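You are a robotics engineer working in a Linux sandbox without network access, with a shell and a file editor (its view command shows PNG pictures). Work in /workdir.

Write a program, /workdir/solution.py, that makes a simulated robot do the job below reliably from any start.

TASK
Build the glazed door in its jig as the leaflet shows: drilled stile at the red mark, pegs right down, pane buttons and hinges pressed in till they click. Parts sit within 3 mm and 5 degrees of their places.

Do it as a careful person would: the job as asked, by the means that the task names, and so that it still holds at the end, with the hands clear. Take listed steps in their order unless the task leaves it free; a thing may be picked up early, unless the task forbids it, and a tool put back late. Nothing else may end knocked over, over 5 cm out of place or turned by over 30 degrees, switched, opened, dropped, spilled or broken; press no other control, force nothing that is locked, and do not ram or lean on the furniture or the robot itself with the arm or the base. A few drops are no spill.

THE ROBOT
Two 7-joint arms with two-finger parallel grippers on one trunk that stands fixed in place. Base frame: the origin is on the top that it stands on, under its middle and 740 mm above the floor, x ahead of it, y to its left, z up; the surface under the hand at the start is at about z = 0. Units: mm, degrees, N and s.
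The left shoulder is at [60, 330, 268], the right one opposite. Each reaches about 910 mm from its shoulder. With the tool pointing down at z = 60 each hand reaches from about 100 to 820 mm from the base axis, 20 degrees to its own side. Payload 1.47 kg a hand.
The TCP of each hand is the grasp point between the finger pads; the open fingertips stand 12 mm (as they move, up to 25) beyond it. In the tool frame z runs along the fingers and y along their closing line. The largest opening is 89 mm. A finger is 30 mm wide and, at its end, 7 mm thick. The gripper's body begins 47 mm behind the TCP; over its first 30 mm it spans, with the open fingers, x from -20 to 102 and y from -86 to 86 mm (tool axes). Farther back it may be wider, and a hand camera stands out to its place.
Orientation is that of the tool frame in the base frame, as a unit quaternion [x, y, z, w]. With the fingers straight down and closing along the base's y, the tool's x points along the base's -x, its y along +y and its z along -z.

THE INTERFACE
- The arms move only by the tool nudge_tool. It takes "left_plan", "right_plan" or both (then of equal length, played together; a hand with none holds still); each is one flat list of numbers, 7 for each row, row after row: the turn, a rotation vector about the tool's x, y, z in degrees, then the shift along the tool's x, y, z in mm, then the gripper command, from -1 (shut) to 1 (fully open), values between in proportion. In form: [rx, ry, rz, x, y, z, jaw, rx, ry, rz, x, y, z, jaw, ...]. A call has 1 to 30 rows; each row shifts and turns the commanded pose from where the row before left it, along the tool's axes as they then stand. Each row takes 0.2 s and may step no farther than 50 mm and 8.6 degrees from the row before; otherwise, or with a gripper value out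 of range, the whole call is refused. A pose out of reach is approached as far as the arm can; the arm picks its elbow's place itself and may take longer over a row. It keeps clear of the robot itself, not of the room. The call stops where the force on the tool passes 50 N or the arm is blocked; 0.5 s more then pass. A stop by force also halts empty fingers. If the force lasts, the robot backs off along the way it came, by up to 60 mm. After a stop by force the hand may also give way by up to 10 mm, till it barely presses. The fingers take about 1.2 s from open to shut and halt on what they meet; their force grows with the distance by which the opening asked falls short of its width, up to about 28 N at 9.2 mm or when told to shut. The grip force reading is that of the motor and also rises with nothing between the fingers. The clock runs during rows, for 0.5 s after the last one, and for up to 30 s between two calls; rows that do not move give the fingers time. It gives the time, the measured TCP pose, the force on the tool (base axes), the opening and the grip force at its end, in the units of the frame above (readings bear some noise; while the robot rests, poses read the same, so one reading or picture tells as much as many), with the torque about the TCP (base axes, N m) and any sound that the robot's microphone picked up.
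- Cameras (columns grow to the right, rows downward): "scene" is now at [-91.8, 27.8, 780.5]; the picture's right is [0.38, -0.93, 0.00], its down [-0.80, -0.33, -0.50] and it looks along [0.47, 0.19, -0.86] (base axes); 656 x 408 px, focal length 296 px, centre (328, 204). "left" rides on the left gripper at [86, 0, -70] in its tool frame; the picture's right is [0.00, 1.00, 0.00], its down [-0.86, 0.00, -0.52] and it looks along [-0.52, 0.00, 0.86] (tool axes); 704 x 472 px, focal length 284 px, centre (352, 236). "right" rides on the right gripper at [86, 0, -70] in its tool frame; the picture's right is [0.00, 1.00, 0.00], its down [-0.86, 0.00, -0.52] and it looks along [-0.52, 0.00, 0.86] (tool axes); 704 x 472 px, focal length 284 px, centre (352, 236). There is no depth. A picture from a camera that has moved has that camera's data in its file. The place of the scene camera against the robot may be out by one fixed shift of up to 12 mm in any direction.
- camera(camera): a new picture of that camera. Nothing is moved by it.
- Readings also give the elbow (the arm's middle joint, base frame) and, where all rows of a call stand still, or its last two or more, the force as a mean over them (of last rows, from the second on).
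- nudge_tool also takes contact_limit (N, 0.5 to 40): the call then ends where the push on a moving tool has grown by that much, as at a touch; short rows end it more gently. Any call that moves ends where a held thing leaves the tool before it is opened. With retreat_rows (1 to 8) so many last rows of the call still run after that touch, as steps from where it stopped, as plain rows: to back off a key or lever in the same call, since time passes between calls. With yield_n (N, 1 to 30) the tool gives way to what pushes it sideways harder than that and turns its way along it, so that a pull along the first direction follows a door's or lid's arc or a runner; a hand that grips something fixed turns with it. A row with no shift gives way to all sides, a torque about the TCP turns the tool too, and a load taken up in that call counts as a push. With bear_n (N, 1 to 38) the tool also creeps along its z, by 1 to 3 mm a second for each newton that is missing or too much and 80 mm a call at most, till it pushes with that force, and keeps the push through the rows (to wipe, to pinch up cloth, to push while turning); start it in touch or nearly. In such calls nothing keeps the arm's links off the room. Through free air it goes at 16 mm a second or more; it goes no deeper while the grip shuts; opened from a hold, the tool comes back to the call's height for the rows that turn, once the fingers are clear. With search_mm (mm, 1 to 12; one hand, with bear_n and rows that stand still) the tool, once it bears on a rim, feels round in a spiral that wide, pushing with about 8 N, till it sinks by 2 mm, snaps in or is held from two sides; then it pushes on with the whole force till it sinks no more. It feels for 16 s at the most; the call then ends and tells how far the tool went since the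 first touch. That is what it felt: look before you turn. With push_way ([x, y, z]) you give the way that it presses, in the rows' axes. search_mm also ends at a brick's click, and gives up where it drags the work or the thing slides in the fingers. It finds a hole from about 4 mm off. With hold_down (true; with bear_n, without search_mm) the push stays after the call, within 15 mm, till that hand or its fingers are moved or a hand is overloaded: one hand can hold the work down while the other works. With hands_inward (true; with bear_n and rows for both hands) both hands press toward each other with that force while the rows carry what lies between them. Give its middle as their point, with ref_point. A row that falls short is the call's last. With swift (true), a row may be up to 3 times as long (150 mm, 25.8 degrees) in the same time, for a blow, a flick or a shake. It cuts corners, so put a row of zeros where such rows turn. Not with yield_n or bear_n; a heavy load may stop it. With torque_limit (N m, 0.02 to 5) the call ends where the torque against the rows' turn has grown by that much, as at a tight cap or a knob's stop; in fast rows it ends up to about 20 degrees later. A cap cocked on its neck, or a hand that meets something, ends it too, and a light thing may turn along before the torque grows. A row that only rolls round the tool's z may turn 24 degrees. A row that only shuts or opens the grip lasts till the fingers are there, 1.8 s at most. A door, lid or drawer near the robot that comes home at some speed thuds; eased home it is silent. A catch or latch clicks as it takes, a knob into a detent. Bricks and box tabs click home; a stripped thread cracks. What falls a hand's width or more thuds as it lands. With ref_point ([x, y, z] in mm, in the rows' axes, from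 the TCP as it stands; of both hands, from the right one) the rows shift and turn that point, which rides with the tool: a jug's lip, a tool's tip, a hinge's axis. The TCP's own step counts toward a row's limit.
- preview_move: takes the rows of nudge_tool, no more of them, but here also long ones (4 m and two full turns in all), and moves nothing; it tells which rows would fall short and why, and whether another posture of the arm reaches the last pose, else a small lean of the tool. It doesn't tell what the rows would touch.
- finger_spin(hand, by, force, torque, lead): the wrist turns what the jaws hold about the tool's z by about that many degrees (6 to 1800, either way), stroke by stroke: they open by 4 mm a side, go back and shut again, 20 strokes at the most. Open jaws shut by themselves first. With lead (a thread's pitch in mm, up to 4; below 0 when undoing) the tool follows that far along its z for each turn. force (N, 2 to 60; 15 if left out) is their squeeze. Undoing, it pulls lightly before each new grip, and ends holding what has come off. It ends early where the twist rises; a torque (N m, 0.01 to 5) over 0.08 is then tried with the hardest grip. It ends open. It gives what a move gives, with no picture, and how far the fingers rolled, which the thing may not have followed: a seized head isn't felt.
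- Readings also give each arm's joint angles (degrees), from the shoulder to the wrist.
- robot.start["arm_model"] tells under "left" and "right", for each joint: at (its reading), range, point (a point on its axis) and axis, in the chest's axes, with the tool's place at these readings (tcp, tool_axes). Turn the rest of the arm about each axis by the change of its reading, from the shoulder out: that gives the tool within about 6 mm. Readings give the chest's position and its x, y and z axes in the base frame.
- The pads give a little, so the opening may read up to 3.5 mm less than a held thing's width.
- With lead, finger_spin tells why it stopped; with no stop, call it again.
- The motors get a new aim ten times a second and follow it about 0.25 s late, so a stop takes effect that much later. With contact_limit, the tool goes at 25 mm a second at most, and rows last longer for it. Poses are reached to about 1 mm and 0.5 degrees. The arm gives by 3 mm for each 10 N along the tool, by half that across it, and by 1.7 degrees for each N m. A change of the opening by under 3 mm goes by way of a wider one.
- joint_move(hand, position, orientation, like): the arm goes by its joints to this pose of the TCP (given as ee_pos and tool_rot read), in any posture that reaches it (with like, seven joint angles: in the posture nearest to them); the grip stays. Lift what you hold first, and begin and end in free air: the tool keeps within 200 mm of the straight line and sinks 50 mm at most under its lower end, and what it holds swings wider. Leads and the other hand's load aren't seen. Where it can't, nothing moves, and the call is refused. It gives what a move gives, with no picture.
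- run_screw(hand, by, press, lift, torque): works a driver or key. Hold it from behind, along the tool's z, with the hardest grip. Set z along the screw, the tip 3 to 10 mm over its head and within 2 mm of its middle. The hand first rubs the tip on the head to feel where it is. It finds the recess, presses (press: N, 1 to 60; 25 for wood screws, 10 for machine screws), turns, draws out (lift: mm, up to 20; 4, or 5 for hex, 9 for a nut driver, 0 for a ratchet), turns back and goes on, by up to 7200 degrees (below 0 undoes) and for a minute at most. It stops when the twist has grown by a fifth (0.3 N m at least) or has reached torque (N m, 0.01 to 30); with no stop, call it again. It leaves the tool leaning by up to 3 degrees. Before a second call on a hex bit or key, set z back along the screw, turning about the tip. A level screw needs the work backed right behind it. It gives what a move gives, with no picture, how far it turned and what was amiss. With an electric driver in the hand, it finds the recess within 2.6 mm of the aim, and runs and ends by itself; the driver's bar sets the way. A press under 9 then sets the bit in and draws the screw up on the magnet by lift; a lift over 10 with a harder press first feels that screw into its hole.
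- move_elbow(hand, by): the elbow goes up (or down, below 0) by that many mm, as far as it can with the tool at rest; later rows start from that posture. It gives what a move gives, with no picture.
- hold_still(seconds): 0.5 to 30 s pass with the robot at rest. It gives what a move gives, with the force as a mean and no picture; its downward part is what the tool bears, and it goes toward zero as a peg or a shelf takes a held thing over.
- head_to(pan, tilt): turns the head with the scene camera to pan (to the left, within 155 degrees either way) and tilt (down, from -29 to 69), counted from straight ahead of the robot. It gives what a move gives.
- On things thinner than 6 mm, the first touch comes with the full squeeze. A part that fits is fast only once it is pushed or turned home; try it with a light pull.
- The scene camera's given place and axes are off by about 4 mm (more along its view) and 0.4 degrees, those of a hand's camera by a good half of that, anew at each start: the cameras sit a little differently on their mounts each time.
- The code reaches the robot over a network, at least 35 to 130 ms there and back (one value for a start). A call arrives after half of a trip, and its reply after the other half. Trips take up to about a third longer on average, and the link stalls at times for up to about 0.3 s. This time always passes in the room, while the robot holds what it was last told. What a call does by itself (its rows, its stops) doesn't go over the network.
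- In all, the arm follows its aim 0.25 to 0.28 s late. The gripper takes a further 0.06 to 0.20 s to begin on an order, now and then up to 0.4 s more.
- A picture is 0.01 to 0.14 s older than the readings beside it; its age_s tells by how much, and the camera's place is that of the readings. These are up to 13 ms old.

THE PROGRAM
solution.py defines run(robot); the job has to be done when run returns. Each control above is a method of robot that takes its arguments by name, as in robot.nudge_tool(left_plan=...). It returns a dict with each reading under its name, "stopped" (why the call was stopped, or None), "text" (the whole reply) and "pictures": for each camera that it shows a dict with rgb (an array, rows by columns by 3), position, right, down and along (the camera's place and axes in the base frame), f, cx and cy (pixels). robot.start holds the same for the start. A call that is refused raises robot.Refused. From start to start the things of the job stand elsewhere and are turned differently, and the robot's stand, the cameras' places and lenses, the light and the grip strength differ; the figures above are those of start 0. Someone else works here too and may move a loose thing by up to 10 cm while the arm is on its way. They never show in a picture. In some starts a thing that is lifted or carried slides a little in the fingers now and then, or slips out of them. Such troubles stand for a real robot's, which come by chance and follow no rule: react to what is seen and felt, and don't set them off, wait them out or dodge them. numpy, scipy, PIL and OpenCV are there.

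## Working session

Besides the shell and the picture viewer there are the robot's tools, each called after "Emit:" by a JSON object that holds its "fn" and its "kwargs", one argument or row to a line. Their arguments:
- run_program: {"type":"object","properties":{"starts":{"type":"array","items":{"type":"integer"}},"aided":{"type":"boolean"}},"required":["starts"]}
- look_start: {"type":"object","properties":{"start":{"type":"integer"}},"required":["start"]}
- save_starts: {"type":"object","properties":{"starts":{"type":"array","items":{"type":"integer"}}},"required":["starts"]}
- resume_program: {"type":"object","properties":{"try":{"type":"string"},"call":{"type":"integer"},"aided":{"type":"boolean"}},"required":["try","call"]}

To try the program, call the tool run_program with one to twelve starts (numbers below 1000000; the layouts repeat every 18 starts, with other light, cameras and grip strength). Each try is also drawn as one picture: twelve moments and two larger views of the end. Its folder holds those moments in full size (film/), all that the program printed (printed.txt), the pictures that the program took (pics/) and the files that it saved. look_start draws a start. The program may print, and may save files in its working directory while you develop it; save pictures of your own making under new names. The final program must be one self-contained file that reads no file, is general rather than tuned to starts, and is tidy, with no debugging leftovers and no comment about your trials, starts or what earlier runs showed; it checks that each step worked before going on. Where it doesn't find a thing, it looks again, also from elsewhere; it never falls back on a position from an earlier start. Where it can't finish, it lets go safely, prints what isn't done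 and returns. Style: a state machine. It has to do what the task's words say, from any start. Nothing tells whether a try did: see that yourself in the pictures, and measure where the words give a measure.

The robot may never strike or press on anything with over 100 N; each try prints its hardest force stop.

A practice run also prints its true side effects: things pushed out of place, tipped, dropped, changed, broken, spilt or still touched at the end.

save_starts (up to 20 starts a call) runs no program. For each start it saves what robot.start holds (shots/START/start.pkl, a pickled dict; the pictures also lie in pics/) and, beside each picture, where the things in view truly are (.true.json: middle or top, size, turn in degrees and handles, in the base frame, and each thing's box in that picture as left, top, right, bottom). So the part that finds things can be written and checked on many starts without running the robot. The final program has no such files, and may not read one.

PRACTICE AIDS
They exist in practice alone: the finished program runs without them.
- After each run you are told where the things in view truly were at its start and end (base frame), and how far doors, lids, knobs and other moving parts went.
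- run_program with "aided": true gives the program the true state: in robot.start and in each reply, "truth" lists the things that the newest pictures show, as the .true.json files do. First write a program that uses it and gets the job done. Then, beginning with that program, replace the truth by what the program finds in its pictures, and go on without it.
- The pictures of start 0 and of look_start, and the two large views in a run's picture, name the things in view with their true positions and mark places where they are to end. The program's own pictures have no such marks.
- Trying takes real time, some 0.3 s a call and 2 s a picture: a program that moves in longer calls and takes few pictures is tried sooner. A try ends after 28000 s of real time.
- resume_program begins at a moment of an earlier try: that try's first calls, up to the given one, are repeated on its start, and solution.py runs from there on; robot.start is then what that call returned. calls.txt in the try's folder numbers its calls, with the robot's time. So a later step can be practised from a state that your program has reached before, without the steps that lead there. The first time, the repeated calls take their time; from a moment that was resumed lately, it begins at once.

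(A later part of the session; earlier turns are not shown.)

```bash
cd /workdir && cat src/h_job.py
```

```text
from g_planning import *
# --------------------------------------------------------------------------- the job

STEADY_HOLD = (1, 0.3, 0.5, 0.3, 0.8, 0.3)
UPRIGHT_HOLD = (0.3, 0.3, 0.7, 0, 0, 0)
SLIPPED_HOLD = (6, 0.3, 5, 0.3, 10, 0.3)
DOWN_WITHIN = 1.3
TRIES_FOR_A_PART = 16
TRIES_WITH_ONE_GRIP = 3


def wiggle(size, yaw):
    """A level path that goes to and fro along the door's sides and its diagonals."""
    spokes = [(1, 0), (0, 1), (0.8, 0.8), (0.8, -0.8)]
    path = [np.multiply(spoke, part) for spoke in spokes for part in (1, 1, 0, -1, -1, 0)] + [(0, 0)] * 4
    return size * np.array(path) @ rz(yaw)[:2, :2].T


class Job:
    """The state machine: each state is a method that returns the next one."""

    def __init__(self, robot):
        self.cell = Cell(robot)
        self.plan, self.gripped, self.held, self.seat = None, None, None, None
        self.failed, self.tries, self.misses, self.clicks, self.last_seen = [], 0, 0, 0, None

    def work(self, state):
        while state:
            try:
                state = state()
            except (Trouble, self.cell.robot.Refused) as trouble:
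                print(f"{state.__name__}: {trouble}")
                self.tries += 1
                if state in (self.give_up, self.finish):
                    return
                state = self.recover if self.tries < TRIES_FOR_A_PART else self.give_up

    def open_goals(self):
        filled = [id(part.goal) for part in self.cell.parts]
        return [(kind, goal) for kind in STEPS for goal in kind.goals if id(goal) not in filled]

    def forget(self, part):
        if part in self.cell.parts:
            self.cell.parts.remove(part)
        self.plan, self.last_seen = None, part.middle

    def load(self):
        """Points on the held part and the fingers, in the tool frame."""
        return np.vstack([apply(self.held, self.plan.part.kind.shape.points[::3]),
                          finger_points(self.plan.arm.opening)])

    def lift(self):
        """Raise the held part just clear of everything, first drawing it away from anything tall."""
        arm, cell, load = self.plan.arm, self.cell, self.load()
        terrain, low = Terrain(cell.things(self.plan.part), 12), Space(arm, cell.low_things(self.plan.part))
        for distance, yaw in itertools.product(range(0, 130, 10), ALL_ROUND):
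            tool = pose(rz(yaw) @ (distance, 0, 3)) @ arm.aim
            height = cell.lifts(tool[None], load, terrain)[0]
            if height < HIGHEST_LIFT and (not distance or low.distances(apply(tool, load), 5).min() > 0):
                return arm.slide(raised(arm.aim, 3), tool, raised(tool, max(height, 0)), pace=8, rest=1)
        return arm.slide(raised(arm.aim, LYING_HEIGHT + HEADROOM), contact_limit=10)

    # ----- measurements

    def jig_views(self):
        """Views that may show the jig: first from the hands, then from the turning head."""
        robot = self.cell.robot
        yield [arm.look() for arm in self.cell.arms]
        for tilt, pan in itertools.product((62, 45), (0, -35, 35, -70, 70)):
            robot.head_to(pan=pan, tilt=tilt)
            yield [View(robot.camera(camera="scene")["pictures"]["scene"])]

    def sight_part(self):
        """Look at the part that is about to be picked up; gives how far it is from where it was."""
        part, search = self.plan.part, self.cell.search(self.plan.arm)
        evidence = search.evidence(part.kind, [other for other in self.cell.parts if other is not part])
        guesses = [part.pose @ pose((x, 0, 0), rz(yaw))
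                   for x in (0, -4, 4) for yaw in (0, 180)[:1 + (len(part.kind.twins) == 1)]]
        sightings = [search.judge(part.kind, guess, evidence, 0.3, 0.45) for guess in guesses]
        seen = max(filter(None, sightings), key=lambda sighting: sighting.worth, default=None)
        if seen is None:
            dbg(search.view, [part])
            raise Trouble(f"the {part.kind.name} isn't where it was")
        log('sight', P(inverse(part.pose) @ seen.pose), round(float(seen.worth), 2))
        part.pose = pose(seen.pose[:3, 3], part.pose[:3, :3]) if part.kind.round and part.level else seen.pose
        dbg(search.view, [part])
        return max(gap(part.pose, self.plan.pick.place))

    def sight_held(self):
        """Look at how the part sits in the fingers; gives the view.

        The camera sees little of a round part's tilt, so that is only doubted after it has been pushed.
        """
        plan, arm, kind = self.plan, self.plan.arm, self.plan.part.kind
        if not (arm.holds and abs(arm.opening - plan.grasp.width) < 4.5):
            raise Trouble(f"the {plan.part.kind.name} isn't in the fingers as it should be")
        view = arm.look()

        def fit_near(x, z, tilt, freedom, spreads):
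            guess = moved(pose(pads), np.array([x, 0, z, 0, tilt, 0])) @ pose(-pads) @ self.gripped
            return Fit(kind.shape, guess, views, freedom, spreads, floor=-np.inf)

        views, pads, axis = [view.from_tool()], UP * (tip_of(arm.opening) - 8), -self.gripped[::2, 2]
        if kind.round:
            fit = fit_near(0, 0, 0, UPRIGHT_HOLD, (2, 1))
            slipped = best_fit(fit_near(*(axis * slide), tilt, UPRIGHT_HOLD, (2, 1)) for slide in np.arange(-3, 8, 1.5)
                               for tilt in (range(-24, 25, 3) if self.misses else [0]))
        else:
            fit = best_fit(fit_near(x, 0, 0, STEADY_HOLD, (3, 2, 1)) for x in (0, -1.3, 1.3))
            slipped = best_fit(fit_near(x, z, tilt, SLIPPED_HOLD, (6, 3, 2, 1)) for x in (0, -4, 4, -9, 9)
                               for z, tilt in ((0, 0), (5, 0), (0, -12), (0, 12)))
        if slipped.score > fit.score + 0.08:
            log('SLID', P(slipped.pose @ inverse(self.gripped)), '%.2f %.2f' % (fit.score, slipped.score))
            fit, self.gripped = slipped, slipped.pose
        log('held', P(fit.pose @ plan.grasp.tool), '%.2f %.2f' % (fit.score, slipped.score))
        self.held, plan.part.pose = fit.pose, view.tool @ fit.pose
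        dbg(view, [plan.part])
        return view

    def seat_of(self, view):
        """Where the held part has to go, allowing for how the parts that take it really lie."""
        plan, cell = self.plan, self.cell
        hosts = [part for part in cell.parts if part.goal is not None and part.kind.tone == "wood"]
        if plan.goal is None or not len(plan.part.kind.anchors):
            return plan.put.place
        anchors, shifts = apply(plan.put.place, plan.part.kind.anchors), []
        for anchor in anchors:
            host = min(hosts, key=lambda part: part.kind.shape.distance(apply(inverse(part.pose), [anchor]))[0])
            fit = Fit(host.kind.shape, host.nominal, [view], (1, 1, 0, 0, 0, 0.3), (3, 2, 1), cell.things(host),
                      FACE - 10)
            shifts.append(apply(fit.pose @ inverse(host.nominal), anchor) - anchor)
        log('   host', *[s[:2].round(1) for s in shifts])
        arms = (anchors - anchors.mean(0)) * (1, 1, 0)
        turn = np.degrees(np.cross(arms, shifts)[:, 2].sum() / ((arms ** 2).sum() + 4000))
        return moved(plan.put.place, np.r_[np.clip(np.mean(shifts, 0)[:2], -1, 1), 0, 0, 0, turn])

    def sight_seat(self):
        """Look at the held part and its place; gives the tool's pose with the part down."""
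        self.seat = self.seat_of(self.sight_held())
        return self.tool_when_down()

    def tool_when_down(self):
        overlap = 0.0 if self.plan.goal is None else self.plan.grasp.overlap
        return raised(self.seat @ inverse(self.held), overlap)

    def entry_height(self):
        """How far above its place the held part is clear of everything."""
        plan = self.plan
        space, points = self.cell.space(plan.arm, plan.part), apply(plan.put.place, plan.part.kind.shape.points)
        return 2 + next((up for up in range(4, 50) if space.distances(points + up * UP, 5).min() > 3), 50)

    # ----- states

    def set_up(self):
        """Find the jig, gauge both hand cameras on it, and look over the bench."""
        cell = self.cell
        jig = next(filter(None, (best_fit(map(find_jig, views)) for views in self.jig_views())), None)
        if jig is None:
            return self.give_up
        cell.jig = raised(jig.pose, -jig.pose[2, 3])
        near, far = sorted(cell.arms, key=lambda arm: length(arm.shoulder - cell.jig[:3, 3]))
        cell.calibrate(near, True)
        cell.calibrate(far, False)
        self.last_seen = apply(cell.jig, (100, 0, 0))
        cell.survey(self.last_seen, 380, [BUTTONS])
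        return self.find_parts

    def find_parts(self):
        """Look for whatever is missing, however it may lie."""
        for distance in (300, 380, 240):
            self.cell.survey(self.last_seen, distance, STEPS)
        return self.choose

    def choose(self):
        """Take the next goal in the leaflet's order, a part for it, and a way to bring it there."""
        cell, self.plan = self.cell, None
        if not self.open_goals():
            return self.finish
        self.tries += 1
        kind, goal = self.open_goals()[0]
        loose = [part for part in cell.parts if part.kind is kind and part.goal is None]
        for part in sorted(loose, key=lambda part: (not part.level, gap(part.pose, cell.jig @ goal)[0])):
            doubtful = part.worth < INSPECTED and (self.failed or not part.level) and not cell.in_rack(part)
            if doubtful and not cell.inspect(part):
                self.forget(part)
                raise Trouble(f"the {kind.name} isn't where it seemed to be")
            self.plan = Planner(cell, part, goal, self.failed).best()
            if self.plan and self.tries <= TRIES_FOR_A_PART:
                return self.approach
        return self.give_up

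    def approach(self):
        """Bring the open fingers over the part, and see that it is still there."""
        plan, arm = self.plan, self.plan.arm
        plan.part.pose, self.held, self.misses = plan.pick.place, None, 0
        self.cell.take_turn(arm)
        arm.grip(plan.pick.opening)
        if not self.cell.travel(arm, plan.pick.joints, plan.pick.hover):
            raise Trouble(f"no way to the {plan.part.kind.name}")
        if self.sight_part() > 4:
            return self.choose
        tool = plan.part.pose @ plan.grasp.tool
        arm.slide(pose(24 * way_out(tool)) @ tool, pace=10, rest=2)
        return self.pick

    def pick(self):
        """Grip the part and lift it."""
        plan, arm = self.plan, self.plan.arm
        self.sight_part()
        tool = plan.part.pose @ plan.grasp.tool
        if not arm.slide(raised(tool, -0.7), pace=5, contact_limit=5) and gap(arm.pose, tool)[0] > 2.5:
            arm.refused += [] if arm.stopped else [tool]
            raise Trouble(f"the fingers don't get down beside the {plan.part.kind.name}")
        arm.grip(plan.grasp.width - 10)
        self.held = self.gripped = pose(apply(inverse(arm.pose), tool[:3, 3]) * (1, 0, 1)) @ inverse(plan.grasp.tool)
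        self.lift()
        return self.carry

    def carry(self):
        """Bring the part over its place."""
        plan, arm, cell = self.plan, self.plan.arm, self.cell
        self.sight_held()
        load, terrain = self.load(), Terrain(cell.things(plan.part), 12)
        if not cell.glide(arm, plan.put.place @ inverse(self.held), load, terrain):
            log('NOGLIDE')
            arm.slide(raised(arm.aim, 30))
            if not cell.travel(arm, plan.put.joints, plan.put.hover, plan.part, load[::3]):
                raise Trouble(f"no way to carry the {plan.part.kind.name}")
        return self.line_up

    def line_up(self):
        """Lower the part to just above its place."""
        self.plan.arm.slide(raised(self.sight_seat(), self.entry_height()), pace=8, rest=2)
        return self.insert

    def insert(self):
        """Lower the part till it touches; a pane, which the fingers can't follow in, till it is well centred."""
        plan, arm = self.plan, self.plan.arm
        tool, self.clicks = self.sight_seat(), arm.clicks
        for shift in range(4 if plan.part.kind is PANES else 1):
            if shift:
                arm.slide(raised(arm.aim, 3 + shift))
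            arm.slide(raised(tool, arm.aim[2, 3] - tool[2, 3]), raised(tool, -4), pace=2.5, contact_limit=3)
            log('short', arm.pose[:3, 3] - tool[:3, 3])
            if length((arm.pose - tool)[:2, 3]) < 0.8:
                break
        return self.let_go if plan.goal is None or plan.part.kind is PANES else self.push_home

    def push_home(self):
        """Feel the part into its place, and push it down or till it clicks."""
        plan, arm, kind = self.plan, self.plan.arm, self.plan.part.kind
        tool, clicks, yaw = self.tool_when_down(), self.clicks, yaw_of(self.seat)
        feeling = [dict(force=max(kind.snap, 10), search_mm=2 + self.misses), dict(force=4, path=wiggle(2, yaw))]
        for way in 2 * (feeling if kind.round or kind.snap else feeling[::-1]):
            if arm.holds and arm.clicks == clicks and arm.pose[2, 3] - tool[2, 3] > DOWN_WITHIN:
                arm.bear(**way)
                log('short' + 'SW'['path' in way], arm.pose[:3, 3] - tool[:3, 3])
        for force in (kind.snap, 1.4 * kind.snap):
            if force and arm.holds and arm.clicks == clicks and arm.pose[2, 3] - tool[2, 3] < 3 * DOWN_WITHIN:
                arm.bear(force)
                log('shortP', arm.pose[:3, 3] - tool[:3, 3])
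        if kind.snap:
            return self.let_go if arm.clicks > clicks else self.lift_again
        self.sight_held()
        proud = apply(inverse(self.seat) @ plan.part.pose, kind.shape.corners)[:, 2] - kind.shape.corners[:, 2]
        log('proud %.1f' % proud.max())
        down = arm.pose[2, 3] - tool[2, 3] < 2 * DOWN_WITHIN and (kind.press or proud.max() < 3.5)
        return self.let_go if down else self.lift_again

    def lift_again(self):
        """The part hasn't gone home: lift it for another try."""
        self.misses += 1
        if self.misses == TRIES_WITH_ONE_GRIP:
            raise Trouble(f"the {self.plan.part.kind.name} doesn't go into its place")
        self.lift()
        return self.line_up

    def let_go(self):
        plan, arm = self.plan, self.plan.arm
        arm.grip(plan.put.opening)
        self.held, plan.part.pose = None, self.seat
        arm.slide(pose(HOVER * way_out(arm.aim)) @ arm.aim, pace=12, rest=1)
        if plan.goal is None:
            return self.look_again
        return self.press if plan.part.kind.press else self.check

    def press(self):
        """Press on the part with shut fingers, rubbing it in if need be, and feel that it is right down."""
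        arm, part = self.plan.arm, self.plan.part
        top = apply(self.seat, UP * part.kind.shape.corners[:, 2].max())
        spot = Planner(self.cell, part, None, []).pressing(arm, top)
        arm.grip(0)
        if not (spot and self.cell.travel(arm, spot.joints, spot.hover)):
            raise Trouble(f"no way to press the {part.kind.name}")
        arm.slide(raised(spot.tool, 22), pace=10)
        arm.slide(raised(spot.tool, -4), pace=4, contact_limit=3)
        for size in (0, 2, 3.5, 5):
            log('top', arm.pose[2, 3] - spot.tool[2, 3])
            arm.bear(part.kind.press, wiggle(size, yaw_of(self.seat)) if size else STILL)
            if arm.pose[2, 3] - spot.tool[2, 3] < DOWN_WITHIN:
                break
        proud = arm.pose[2, 3] - spot.tool[2, 3]
        log('top', proud)
        arm.slide(spot.hover, pace=12)
        arm.grip(self.plan.pick.opening)
        if abs(proud) > 2 * DOWN_WITHIN:
            raise Trouble(f"the {part.kind.name} isn't right down")
        return self.check

    def check(self):
        """See that the part sits in its place."""
        plan, part = self.plan, self.plan.part
        view = plan.arm.look()
        fit = Fit(part.kind.shape, self.seat, [view], FLAT, (3, 2, 1), self.cell.things(part), BED + 1)
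        log('PLACED', part.kind.name, P(inverse(plan.put.place) @ fit.pose), '%.2f %.2f' % (fit.score, fit.share))
        dbg(view, [part])
        if fit.score < 0.35 or gap(fit.pose, plan.put.place)[0] > 2.8:
            raise Trouble(f"the {part.kind.name} doesn't sit in its place")
        part.pose, part.goal, part.nominal = fit.pose, plan.goal, plan.put.place
        self.failed, self.tries = [], 0
        for arm in self.cell.arms:
            arm.refused.clear()
        return self.choose

    def recover(self):
        """After a setback: set down what is held, or back off and look for the part anew."""
        plan = self.plan
        if plan is None:
            return self.set_up if self.last_seen is None else self.find_parts
        arm = plan.arm
        self.failed.append(plan)
        if self.held is not None:
            plan.part.pose = arm.pose @ self.held
        if arm.holds and self.held is not None:
            self.lift()
            grasp = Grasp(inverse(self.held), arm.opening)
            put = Planner(self.cell, plan.part, None, []).put_aside(arm, grasp)
            self.plan = Plan(arm, plan.part, grasp, plan.pick, put, None, 0)
            return self.carry if put else self.give_up
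        self.held = None
        arm.grip(max(arm.opening, plan.grasp.width + RELEASE))
        arm.slide(raised(arm.aim, max(105 - arm.aim[2, 3], 10)), pace=8, rest=1)
        return self.look_again

    def look_again(self):
        """Look closely at where the part was last, and farther afield if it isn't there."""
        part, self.plan = self.plan.part, None
        if self.cell.in_rack(part) or not self.cell.inspect(part):
            self.forget(part)
        return self.find_parts

    def give_up(self):
        """Set down whatever is held, and tell what is left."""
        print("Not done:", ", ".join(kind.name for kind, _ in self.open_goals()))
        for arm in self.cell.arms:
            if arm.holds:
                arm.slide(raised(arm.aim, -arm.aim[2, 3]), pace=4, contact_limit=3)
                arm.grip(arm.opening + RELEASE)
                arm.slide(raised(arm.aim, HOVER))
        return self.finish if self.cell.jig is not None else None

    def finish(self):
        """Take both hands clear."""
        for arm in self.cell.arms:
            self.cell.park(arm)


def run(robot):
    job = Job(robot)
    job.work(job.set_up)
```

```bash
cd /workdir && cat src/b_models.py src/g_planning.py
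```

```text
from a_geometry import *
# --------------------------------------------------------------------------- the workplace
# The jig's frame has its origin on the table under the door's middle, x toward the red mark.

SIDES = (1, -1)
CORNERS = list(itertools.product(SIDES, SIDES))
BED = 12.0
FACE = BED + 18.0
RACK_X, RACK_TOP = 160.0, 14.0
RACK_HOLES = (21.0, 63.0, 105.0, 147.0)
PANE_REST = 14.0
BENCH = (-360.0, 385.0, -505.0, 800.0)


def jig_solids(tall, short):
    """The jig, with its outer and inner blocks up to the given heights."""
    solids = [box(-120, 120, -160, 160, 0, 11), box(101.5, 119.5, -90, 90, 4, 16)]
    for a, b in CORNERS:
        solids += [box(a * 100.5, a * 116, b * 100, b * 136, 4, tall),
                   box(a * 62, a * 98, b * 140.5, b * 156, 4, tall),
                   box(a * 40.2, a * 53.5, b * 36, b * 56, 4, short)]
    return solids


RACK = box(146, 174, -165, 165, 0, RACK_TOP)
JIG = Shape(jig_solids(22.3, 17.2),
            [line for a, b in CORNERS for line in loop(circle(3.35, a * 32, b * 70), 12.3)], 3.5)
JIG_BULK = Shape(jig_solids(26, 20) + [RACK, box(-120, 120, -160, 160, 0, BED)], spacing=50)
JIG_TIMBER = Shape(jig_solids(22.3, 17.2)[1:] + [RACK], spacing=50)
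LEAFLET = Shape([Prism([(193, 0), (385, 0), (385, 270), (344, 270)], -212, 212)], spacing=50)
LEAFLET_IN_JIG = pose(turn=rx(90))
TRAY = Shape([box(-130, 60, -460, -170, 0, 3)], spacing=500)
WALL = Shape([box(BENCH[1], 900, -2000, 2000, -100, 2000)], spacing=500)
ARM_FEET = [(60, 330), (60, -330)]
TRUNK = Shape([rod(60, 0, 120), rod(50, 0, 300, -25), rod(70, 300, 800, -85)]
              + [rod(63, 0, 330, *foot) for foot in ARM_FEET], spacing=50)

# --------------------------------------------------------------------------- the hand

WIDE = 89.0
MOUNT = pose((85.8, 0, -70), ry(-31.11) @ rz(90))


def tip_of(opening):
    """How far the fingertips stand beyond the TCP: the fingers swing on links."""
    return np.sqrt(55.0 ** 2 - (opening / 2 - 9) ** 2) - 30


def hand_solids(opening):
    """What of the hand blocks its own camera, in the tool frame."""
    tip, pad = tip_of(opening), opening / 2
    solids = [box(-20, 22, -90, 90, -110, -46)]
    for b in SIDES:
        solids += [box(-15, 15, b * (pad + 0.6), b * (pad + 7), tip - 60, tip),
                   box(-15, 15, b * (pad + 0.6), b * (pad + 14), tip - 60, tip - 17),
                   box(-16, 17, b * (pad + 4), b * (pad + 22), -70, tip - 43),
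                   box(-16, 17, b * (pad + 4), b * (pad + 55), -70, tip - 54)]
    return solids


@functools.lru_cache(64)
def finger_points(opening):
    """Points on the lower part of the fingers, in the tool frame."""
    tip, pad = tip_of(opening), opening / 2
    section = [(0, 0), (3.5, 0), (7, 0), (0, 8), (7, 8), (0, 17), (14, 17), (0, 30), (14, 30), (22, 43)]
    return np.array([(x, b * (pad + out), tip - back)
                     for x in np.linspace(-15, 15, 7) for b in SIDES for out, back in section])


def hand_balls(opening):
    """Balls (x, y, z, radius) round the finger links, the hand and its camera, in the tool frame."""
    balls = [(0, 0, z, 46) for z in (-150, -200, -250)] + [(50, 0, -95, 28)]
    for b in SIDES:
        balls += [(0, b * (opening / 2 + 10), tip_of(opening) - 54, 18),
                  (0, b * (opening / 2 + 24), -62, 22), (0, b * 18, -95, 42), (85, b * 22, -76, 27)]
    return np.array(balls, float)


# --------------------------------------------------------------------------- the parts


def stile_shape(drilled):
    solids = [box(-139.9, 139.9, -20, 20, 0, 8.8), box(-99.5, 99.5, -20, 12, 0, 18),
              box(-99.5, 99.5, 0, 26, 0, 13)]
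    marks = []
    for a in SIDES:
        solids.append(box(a * 4.3, a * 99.5, 0, 20, 0, 18))
        marks += loop(circle(4.25, a * 120), 8.8)
        if drilled:
            marks += loop(circle(13.3, a * 62, -4, 48), 18)
    return Shape(solids, marks)


def rail_shape():
    solids = [box(-99.7, 99.7, -20, 12, 9.2, 18), box(-59.6, 59.6, -20, 20, 0, 13),
              box(-53.6, 53.6, 0, 26, 0, 13)]
    marks = []
    for a in SIDES:
        solids.append(box(a * 4.3, a * 99.7, 0, 20, 9.2, 18))
        marks += loop(circle(4.25, a * 80), 18) + loop(circle(2.85, a * 32, 13), 18)
    return Shape(solids, marks)


def long_bar_shape():
    solids = [box(-93.6, 93.6, -10, 10, 0, 8.8)]
    for a in SIDES:
        solids += [box(a * 10.3, a * 93.6, -10, 10, 0, 13), box(a * 10.3, a * 107.5, -4, 4, 13, 18)]
    return Shape(solids, spacing=2)


def short_bar_shape():
    solids = [box(-53.6, 53.6, -10, 10, 9.2, 13), box(-67.5, 67.5, -4, 4, 13, 18)]
    return Shape(solids + [box(a * 10.3, a * 53.6, -10, 10, 0, 13) for a in SIDES], spacing=2)


def hinge_shape():
    plate = [(-12.4, -23), (-10.6, -24.9), (-1.2, -24.9), (14.5, -10.8),
             (14.5, 10.8), (-1.2, 24.9), (-10.6, 24.9), (-12.4, 23)]
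    marks = [line for b in SIDES for line in loop(circle(3.6, -7, b * 19, 10), 13.2)]
    marks += [((-0.4, a[0], z + a[1]), (-0.4, b[0], z + b[1]))
              for z in (37.2, 52.2) for a, b in loop(circle(2.6, count=12), 0)]
    return Shape([Prism(plate, 11.3, 12.8), box(-0.3, 12.7, -7, 7, 12, 60.2), rod(12.9, 0, 12)],
                 marks, 1.5)


PEG = Shape([rod(3.8, 2.5, 31.5), rod(2.45, 0, 34)], spacing=1)
BUTTON = Shape([rod(2.6, 0, 9), rod(12, 8, 10), rod(6.3, 9, 20.7), rod(5.2, 9, 22)], spacing=1.5)
PANE = Shape([box(-47, 47, -27, 27, 0, 4)], spacing=2)
CUP_RIMS = Shape([box(-1, 1, -1, 1, 0, 1)],
                 [line for a in SIDES for line in loop(circle(13.3, a * 62, -4, 48), 18)])


class Grasp:
    """The tool's pose on a part, and the part's width between the fingers.

    With an overlap, the tips meet the door that far before the part is down.
    A rough grasp only serves to move the part to a better place on the bench.
    """

    def __init__(self, tool, width, cost=0.0, overlap=0.0, rough=False):
        self.tool, self.width, self.cost, self.overlap, self.rough = tool, width, cost, overlap, rough


def grasps(spots, width, leans, corners=(13,), rolls=(0,), yaws=(0, 180), depth=0.0, cost=0.0, **options):
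    """Grasps that close along the part's y with the tips at a spot, the first spot being the best.

    Fingers that lean about the closing line hold with a corner: 13 is the lower one, below 0 the upper.
    """
    leans = sorted({side * lean for lean in leans for side in SIDES})
    back = depth - tip_of(width)
    return [Grasp(pose(spot, rz(yaw) @ rx(roll) @ ry(180 + lean)) @ pose((corner * np.sign(lean), 0, back)),
                  width, cost + (abs(lean) + length(np.subtract(spot, spots[0]))) / 25, **options)
            for spot, lean, corner, roll, yaw in itertools.product(spots, leans, corners, rolls, yaws)]


def pinches(one, other, spins=range(0, 360, 15), corners=(0, -11, 11)):
    """Rough grasps between two points of a part, from all round the line that joins them."""
    line = np.subtract(other, one)
    across = pose(one + line / 2, rz(atan(-line[0], line[1])) @ rx(90 - acos(unit(line)[2])))
    back = 3.5 - tip_of(length(line))
    return [Grasp(across @ pose(turn=ry(spin)) @ pose((corner, 0, back), rz(yaw)), length(line), 1.5, rough=True)
            for spin, corner, yaw in itertools.product(spins, corners, (0, 180))]


def frame_grasps(*shifts):
    return grasps([(x, 3, 5.5) for x in shifts], 46, (0, 15, 30)) \
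        + grasps([(x, 3, 7.5) for x in (0, 35, -35)], 46, (0, 20), rolls=(-10, 0, 10), cost=1, rough=True) \
        + pinches((0, -9, 0), (0, -9, 18), (160, 180, 200), [0]) + pinches((0, 9, 0), (0, 9, 18), (-20, 0, 20), [0])


def bar_grasps(shifts, far):
    return grasps([(x, 0, 2.7) for x in shifts], 20, (0, 15, 30, 45)) \
        + grasps([(x, 0, 7.2) for x in far], 20, (0, 15, 30), rolls=(-14, 0, 14), cost=1, rough=True) \
        + [grasp for x in (27, -27) for grasp in pinches((x, 2, 0), (x, 2, 18), (-20, 0, 20), [0])]


def pane_grasps():
    return grasps([(x, 0, 1.2) for x in (0, 26, 41)], 54, (0, 8, 16, 28), overlap=3.8) \
        + grasps([(x, 0, -2) for x in (0, 26, 46)], 54, (20, 35), cost=1, rough=True)


def peg_grasps():
    return grasps([(0, 0, 13)], 8, (0, 20), yaws=(0,), overlap=6.5) \
        + grasps([(0, 0, 21)], 8, (0, 20), yaws=(0,), cost=1) \
        + grasps([(0, 0, 23)], 8, (30,), (-11.9,), yaws=(0,), cost=1, overlap=10) \
        + grasps([(0, 0, 26)], 8, (40,), (-11.4,), yaws=(0,), cost=1, overlap=10.5) \
        + grasps([(0, 0, 17)], 8, (50, 70, 90), (-14, 0, 14), yaws=(0,), depth=1.8, cost=1, rough=True) \
        + pinches((2.4, 0, 0), (2.4, 0, 34), range(210, 331, 10), (0, -12, 12, -16, 16))


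def button_grasps():
    return grasps([(x, 0, 11) for x in (0, 7, -7)], 12.6, (0,), yaws=(0,)) \
        + grasps([(0, 0, 12.3), (4, 0, 12.3), (-4, 0, 12.3), (0, 0, 15.5)], 12.6, (15, 30, 45), yaws=(0,)) \
        + grasps([(0, 0, 9)], 24, range(0, 181, 15), (-11, -5, 5, 11), yaws=(0,), depth=3, rough=True) \
        + pinches((0, -12, 8), (0, 6.3, 20.7)) + pinches((0, 0, 0), (0, 0, 22), [0])


def hinge_grasps():
    return [grasp for width, yaws, cost in ((14, (0, 180), 0), (13, (90, 270), 1.5))
            for grasp in grasps([(6.2, 0, 36)], width, (0, 20, 40), (6,), yaws=yaws, cost=cost)
            + grasps([(6.2, 0, 38)], width, (45, 60), (-10,), yaws=yaws, cost=cost + 1)] \
        + [grasp for x, y in ((6.5, 0), (6.5, 7), (0, 7), (-6.5, 7))
           for grasp in pinches((6.2 - x, -y, 36), (6.2 + x, y, 36), range(120, 241, 10), (-10, 10))]


class Kind:
    """A sort of part: its looks, where the door needs it, and how it can lie and be held.

    anchors are its points that other parts take up, homes its places in the rack, tumbles the ways
    it may lie other than upright, rests those in which it is set down on the bench; from all of
    these it falls into the first. It clicks home under the force snap, or is pressed down with the
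    force press once it has been let go.
    """

    def __init__(self, name, shape, tone, goals, holds, symmetry=1, tumbles=(), homes=(), anchors=(),
                 rests=(rx(0), rx(42), rx(-42)), snap=0, press=0):
        self.name, self.shape, self.tone, self.anchors = name, shape, tone, anchors
        self.rests, self.snap, self.press = rests, snap, press
        self.goals = [pose(place, rz(yaw)) for *place, yaw in goals]
        self.grasps = sorted(holds, key=lambda grasp: grasp.cost)
        self.twins = [pose(turn=rz(360 * k / symmetry)) for k in range(symmetry)]
        self.round = symmetry > 2
        self.core = (shape.points[::5] + shape.middle) / 2
        self.tumbles, self.homes = list(tumbles), [pose(place) for place in homes]


ROLLED = (rx(90), rx(-90), rx(180))
DRILLED_STILE = Kind("drilled stile", stile_shape(True), "wood", [(80, 0, BED, 90)],
                     frame_grasps(0, 15, -15), tumbles=ROLLED)
PLAIN_STILE = Kind("plain stile", stile_shape(False), "wood", [(-80, 0, BED, -90)],
                   frame_grasps(0, 15, -15), tumbles=ROLLED)
RAILS = Kind("rail", rail_shape(), "wood", [(0, 120, BED, 180), (0, -120, BED, 0)],
             frame_grasps(0, 15, -15, 30, -30), tumbles=ROLLED, anchors=[(80, 0, 5), (-80, 0, 5)])
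PEGS = Kind("peg", PEG, "brown", [(a * 80, b * 120, BED, 0) for a, b in CORNERS], peg_grasps(), 24,
            [rx(90)], [(RACK_X, y, 4) for y in RACK_HOLES], anchors=[(0, 0, 14)], rests=(rx(90), rx(50)), press=16)
LONG_BAR = Kind("long bar", long_bar_shape(), "wood", [(0, 0, BED, 90)], bar_grasps((0, 25), (30, 55, 80)), 2,
                ROLLED, anchors=[(104, 0, 8), (-104, 0, 8)])
SHORT_BAR = Kind("short bar", short_bar_shape(), "wood", [(0, 0, BED, 0)], bar_grasps((32, 43, 21), (25, 45)), 2,
                 ROLLED, anchors=[(64, 0, 8), (0, 0, 5), (-64, 0, 8)])
PANES = Kind("pane", PANE, "glass", [(a * 32, b * 52, BED + 13, 90) for a, b in CORNERS], pane_grasps(), 2,
             anchors=[(47, 0, -3), (-47, 0, -3), (0, 27, -3), (0, -27, -3)], press=4)
BUTTONS = Kind("pane button", BUTTON, "pale", [(a * 32, b * 107, FACE - 8, 0) for a, b in CORNERS],
               button_grasps(), 24, [rx(tilt) for tilt in (62, 40, 90, 116, 180)],
               [(RACK_X, -y, RACK_TOP - 8) for y in RACK_HOLES], anchors=[(0, 0, 4)],
               rests=(rx(40), rx(62), rx(20), rx(116)), snap=20)
HINGES = Kind("hinge", hinge_shape(), "pale", [(83.6, b * 62, FACE - 12, 0) for b in SIDES], hinge_grasps(),
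              tumbles=[ry(92), ry(-104), ry(96) @ rz(48), ry(96) @ rz(-48), rx(110), rx(-110)],
              anchors=[(0, 0, 4)], rests=(rx(0), ry(-104), ry(92)), snap=25)
PEGS.twins += [twin @ pose((0, 0, 34), rx(180)) for twin in PEGS.twins]
STEPS = (DRILLED_STILE, PLAIN_STILE, RAILS, PEGS, LONG_BAR, SHORT_BAR, PANES, BUTTONS, HINGES)
SURE, INSPECTED = 1.75, 3.0


class Part:
    """A part that has been seen, with its goal and its nominal pose there once it is built in."""

    def __init__(self, kind, place, worth=0.0, views=()):
        self.kind, self.pose, self.goal, self.nominal = kind, place, None, None
        self.worth, self.views = worth, list(views)

    @property
    def middle(self):
        return apply(self.pose, self.kind.shape.middle)

    @property
    def level(self):
        return self.pose[2, 2] > 0.9995

    def overlaps(self, other):
        """Whether both would fill the same room."""
        core = apply(inverse(other.pose) @ self.pose, self.kind.core)
        return (other.kind.shape.distance(core) < -0.5).mean() > 0.15 + 0.5 * (other.kind is not self.kind)

    def explains(self, other):
        """Whether what was taken for the other part is really this one."""
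        eye, into = other.views[-1].eye, inverse(self.pose)
        core = apply(other.pose, other.kind.core)
        return self.kind.shape.hides(apply(into, core + 30 * unit(core - eye)), apply(into, eye), 1).mean() > 0.5
from f_cell import *
# --------------------------------------------------------------------------- choosing a grasp

HOVER = 62.0
RELEASE = 7.0
DROP_ASIDE = 8.0
FINGERTIPS = sorted(grasps([(0, 0, 0)], 0, (0, 10, 20), yaws=(0,)), key=lambda grasp: grasp.cost)


def way_out(tool):
    """The steepest way up that keeps a thing midway between the fingers."""
    return unit(UP - tool[2, 1] * tool[:3, 1])


class Stance:
    """How an arm holds a part in one place: the part's pose, the tool's, and the posture above."""

    def __init__(self, place, tool, joints, opening, cost):
        self.place, self.tool, self.joints, self.opening, self.cost = place, tool, joints, opening, cost

    @property
    def hover(self):
        return pose(HOVER * way_out(self.tool)) @ self.tool


def slant_cost(tool):
    lean, roll = acos(-tool[2, 2]), abs(tool[2, 1])
    return (lean / 40) ** 2 + 3 * roll ** 2 if lean < 68 and roll < 0.8 else np.inf


def finger_room(space, tool, width, slack, overlap):
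    """The least room that the fingers have while they come down on a part and shut."""
    fingers = apply(tool, np.vstack([finger_points(width), finger_points(width + slack)]))
    return space.distances(fingers + (overlap + np.array([0, 10, 25, 45]))[:, None, None] * way_out(tool), 8).min()


def stance(space, places, grasp, slacks, overlap, near):
    """The easiest stance for a grasp on a part in any of the like poses, or None."""
    best, close = None, space.around(places[0][:3, 3], 170)
    for place in sorted(places, key=lambda place: slant_cost(place @ grasp.tool)):
        tool = place @ grasp.tool
        if slant_cost(tool) > (best.cost - 0.3 if best else 99):
            break
        rooms = ((finger_room(close, tool, grasp.width, slack, overlap), slack) for slack in slacks)
        room, slack = next((entry for entry in rooms if entry[0] > 0.8), (0, 0))
        opening = grasp.width + slack
        low = room and space.posture(tool, opening, near)
        cost = low and low[1] + slant_cost(tool) + np.exp(-room / 2) + (slacks[0] - slack) / 20
        if low and (best is None or cost < best.cost):
            option = Stance(place, tool, None, opening, cost)
            high = space.posture(option.hover, opening, low[0], 1 / 15)
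            if high and np.abs(high[0] - low[0]).max() < 35 and space.arm.may_take(raised(tool, -1.5), opening):
                best, option.joints = option, high[0]
    return best


class Plan:
    """One arm takes a part with one grasp and sets it down: in the door, or without a goal on the bench."""

    def __init__(self, arm, part, grasp, pick, put, goal, cost):
        self.arm, self.part, self.grasp, self.pick, self.put = arm, part, grasp, pick, put
        self.goal, self.cost = goal, cost


class Planner:
    """Finds the ways to bring one part to one goal."""

    def __init__(self, cell, part, goal, failed):
        self.cell, self.part, self.goal, self.failed = cell, part, goal, failed
        self.spaces = {arm: cell.space(arm, part) for arm in cell.arms}
        self.known = {}

    def stance(self, arm, grasp, place, slacks, overlap=0.0, near=None):
        key = arm, grasp, place.tobytes(), slacks
            places = [place @ twin for twin in self.part.kind.twins]
            self.known[key] = stance(self.spaces[arm], places, grasp, slacks, overlap, near)

    def between(self, start, end, goal):
        best = None
        for grasp, arm in itertools.product(self.part.kind.grasps, self.cell.arms):
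            cost = grasp.cost + 0.3 * (arm in self.cell.parked) \
                + sum(0.3 + 0.5 * (plan.grasp is grasp) for plan in self.failed if plan.arm is arm)
            if (best and cost + 0.6 > best.cost) or (grasp.rough and goal is not None):
                continue
            overlap = DROP_ASIDE if goal is None else grasp.overlap and grasp.overlap + 2
            pick = self.stance(arm, grasp, start, (18, 11, 6))
            if not pick or (best and cost + pick.cost + 0.3 > best.cost):
                continue
            put = self.stance(arm, grasp, end, (RELEASE,), overlap, pick.joints)
            if put and (best is None or cost + pick.cost + put.cost < best.cost):
                best = Plan(arm, self.part, grasp, pick, put, goal, cost + pick.cost + put.cost)
        return best

    def resting(self, clearing, turn):
        return clearing @ pose(-UP * (self.part.kind.shape.corners @ turn[2]).min(), turn)

    def clearings(self):
        """Spots and headings for the part on free bench, those first that both arms reach with ease."""
        cell, kind = self.cell, self.part.kind
        spots = np.array([(x, y, 0.0) for x in range(120, 560, 40) for y in range(-400, 440, 40)])
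        costs = sum((length(spots - arm.shoulder) - 520) ** 2 for arm in cell.arms) \
            + 8 * (190 - Space(None, cell.screens()).distances(spots + 20 * UP, 190, table=False)) ** 2
        for spot, yaw in itertools.product(spots[costs.argsort()], range(0, 360, 45)):
            place = pose(spot, rz(yaw))
            outline = apply(self.resting(place, kind.rests[0]), kind.shape.points[::8]) * (1, 1, 0)
            if on_bench(outline, cell.jig, 70).all() and all(
                    shape.distance(apply(inverse(there), outline + 10 * UP)).min() > 35
                    for shape, there in cell.things(self.part) + [(TRAY, cell.jig)]):
                yield place

    def best(self):
        """The plan straight to the goal, or else to a clearing from which the part can go there."""
        target = self.cell.jig @ self.goal
        best = self.between(self.part.pose, target, self.goal)
        if best is None or best.cost > 7:
            for clearing in itertools.islice(self.clearings(), 0, 176, 11):
                places = [self.resting(clearing, turn) for turn in self.part.kind.rests]
                first = next(filter(None, (self.between(self.part.pose, place, None) for place in places)), None)
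                second = first and self.between(places[0], target, self.goal)
                cost = second and second.cost + 0.3 * first.cost + 1.5
                if second and (best is None or cost < best.cost):
                    best, first.cost = first, cost
        return best

    def put_aside(self, arm, grasp):
        """The stance in which an arm sets the part that it holds down on a clearing, or None."""
        for turn in self.part.kind.rests:
            stances = [self.stance(arm, grasp, self.resting(clearing, turn), (RELEASE,), DROP_ASIDE)
                       for clearing in itertools.islice(self.clearings(), 0, 176, 5)]
            if any(stances):
                return min(filter(None, stances), key=lambda found: found.cost)
        return None

    def pressing(self, arm, spot):
        """The stance in which an arm's shut fingers stand on a spot of the part, or None."""
        places = [pose(spot, rz(yaw)) for yaw in range(0, 360, 15)]
        stances = (stance(self.spaces[arm], places, grasp, (0,), 2.0, None) for grasp in FINGERTIPS)
        return next(filter(None, stances), None)
```

```bash
cd /workdir && sed -n '/^class Terrain/,$p' src/a_geometry.py; cat dev/iv.py; cat dev/s.sh dev/lg.sh
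```

```text
class Terrain:
    """The height of things (shape, pose) over the bench, each widened by a margin."""

    GRID = np.stack(np.meshgrid(np.arange(-300, 1200, 2.0), np.arange(-1100, 1100, 2.0), indexing="ij"), -1)

    def __init__(self, things, margin=0):
        heights = np.zeros(self.GRID.shape[:2], np.float32)
        for shape, place in things:
            for solid in shape.solids:
                rows, columns = self.cells(apply(place, solid.corners))
                patch = np.s_[rows.min():rows.max() + 1, columns.min():columns.max() + 1]
                normals = solid.normals @ place[:3, :3].T
                rate = np.where(np.abs(normals[:, 2]) < 1e-9, 1e-9, normals[:, 2])
                cut = (solid.limits + normals @ place[:3, 3] - self.GRID[patch] @ normals[:, :2].T) / rate
                top, bottom = cut[..., rate > 0].min(-1), cut[..., rate < 0].max(-1)
                heights[patch] = np.maximum(heights[patch], top * (bottom < np.minimum(top, 150)))
        self.heights = grown(heights, margin // 2)

    def cells(self, points):
        cells = np.round((points[..., :2] - self.GRID[0, 0]) / 2).astype(int)
        return tuple(np.moveaxis(np.clip(cells, 0, np.subtract(self.GRID.shape[:2], 1)), -1, 0))

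    def under(self, points):
        return self.heights[self.cells(points)]

    def settled(self, shape, place):
        """About the pose in which a shape comes to rest if it is let down from the given one."""
        middle, turn = apply(place, shape.middle), place[:3, :3]
        points = shape.points[::1 + len(shape.points) // 200] - shape.middle
        for step in (8, 2):
            turns = turn_of(step * np.array(list(itertools.product(range(-3, 4), range(-3, 4), [0])))) @ turn
            arms = points @ turns.transpose(0, 2, 1)
            heights = (self.under(middle + arms) - arms[..., 2]).max(1)
            turn, middle[2] = turns[heights.argmin()], heights.min()
        return pose(middle, turn) @ pose(-shape.middle)


def grown(image, pixels):
    return cv2.dilate(image, cv2.getStructuringElement(cv2.MORPH_ELLIPSE, (2 * pixels + 1,) * 2))
from rv import *
def cases(r):
    out=[]
    for ns,ps,jig,truth in unpickle(rundir(r)+'/insp.pkl'):
        parts=[]
        for k,p,g in ps: q=Part(STEPS[k],p);q.goal=g;parts.append(q)
        out.append((ns,parts,jig,truth))
    return out
if __name__=='__main__':
    ims=[]
    for a in sys.argv[3:]:
        r,n=a.split(':');ns,parts,jig,truth=next(c for c in cases(r) if c[0] and c[0][-1]>=int(n));p=parts[0]
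        ts=[t for t in truth or [] if t['name'].split()[-1]==p.kind.name.split()[-1]];t=min(ts,key=lambda t:length(p.middle-t['centre']),default=None)
        print(ns,p.middle.round(),t and (t['centre'],t['yaw'],t.get('tilt'),apply(inverse(jig),np.array(t['centre'])).round()))
        ims+=[overlay(v,[],float(sys.argv[1]),around(v,p.middle*(1,1,.5),int(sys.argv[2])),str(v.n)) for v in views(r,ns)]
    sheet(ims,min(len(ims),4 if len(ims)<9 else 5))
#!/bin/bash
python3 /workdir/dev/sm.py "$@" | sed 's/!!@\([0-9]*\) TD/TD\1/; s/the [a-z ]* \(isn.t\|doesn.t\)/\1/g; s/the [a-z]* arm was stopped on its way: stopped/stop/g; s/([a-z]* hand): th[e ]*//g' | tr -s ' ' | tr '\n' '|' | sed 's/==/\n==/g'
#!/bin/bash
# lg.sh RUN FROMPATTERN N [width] : compact log from first match
awk -v p="$2" '$0~p{f=1} f' /workdir/runs/$1/log.txt | grep -v " pic " | tr -s ' ' | sed -E 's/\[ /[/g; s/ \]/]/g; s/, / /g; s/ t[0-9.]+ r[0-9]+//; s/stops so far[^|]*\|?//; s/\(the readings are from after the stop\)//; s/; the commanded pose is now the measured one//; s/it found no way there; nothing moved//' | head -$3 | cut -c1-${4:-170}
```

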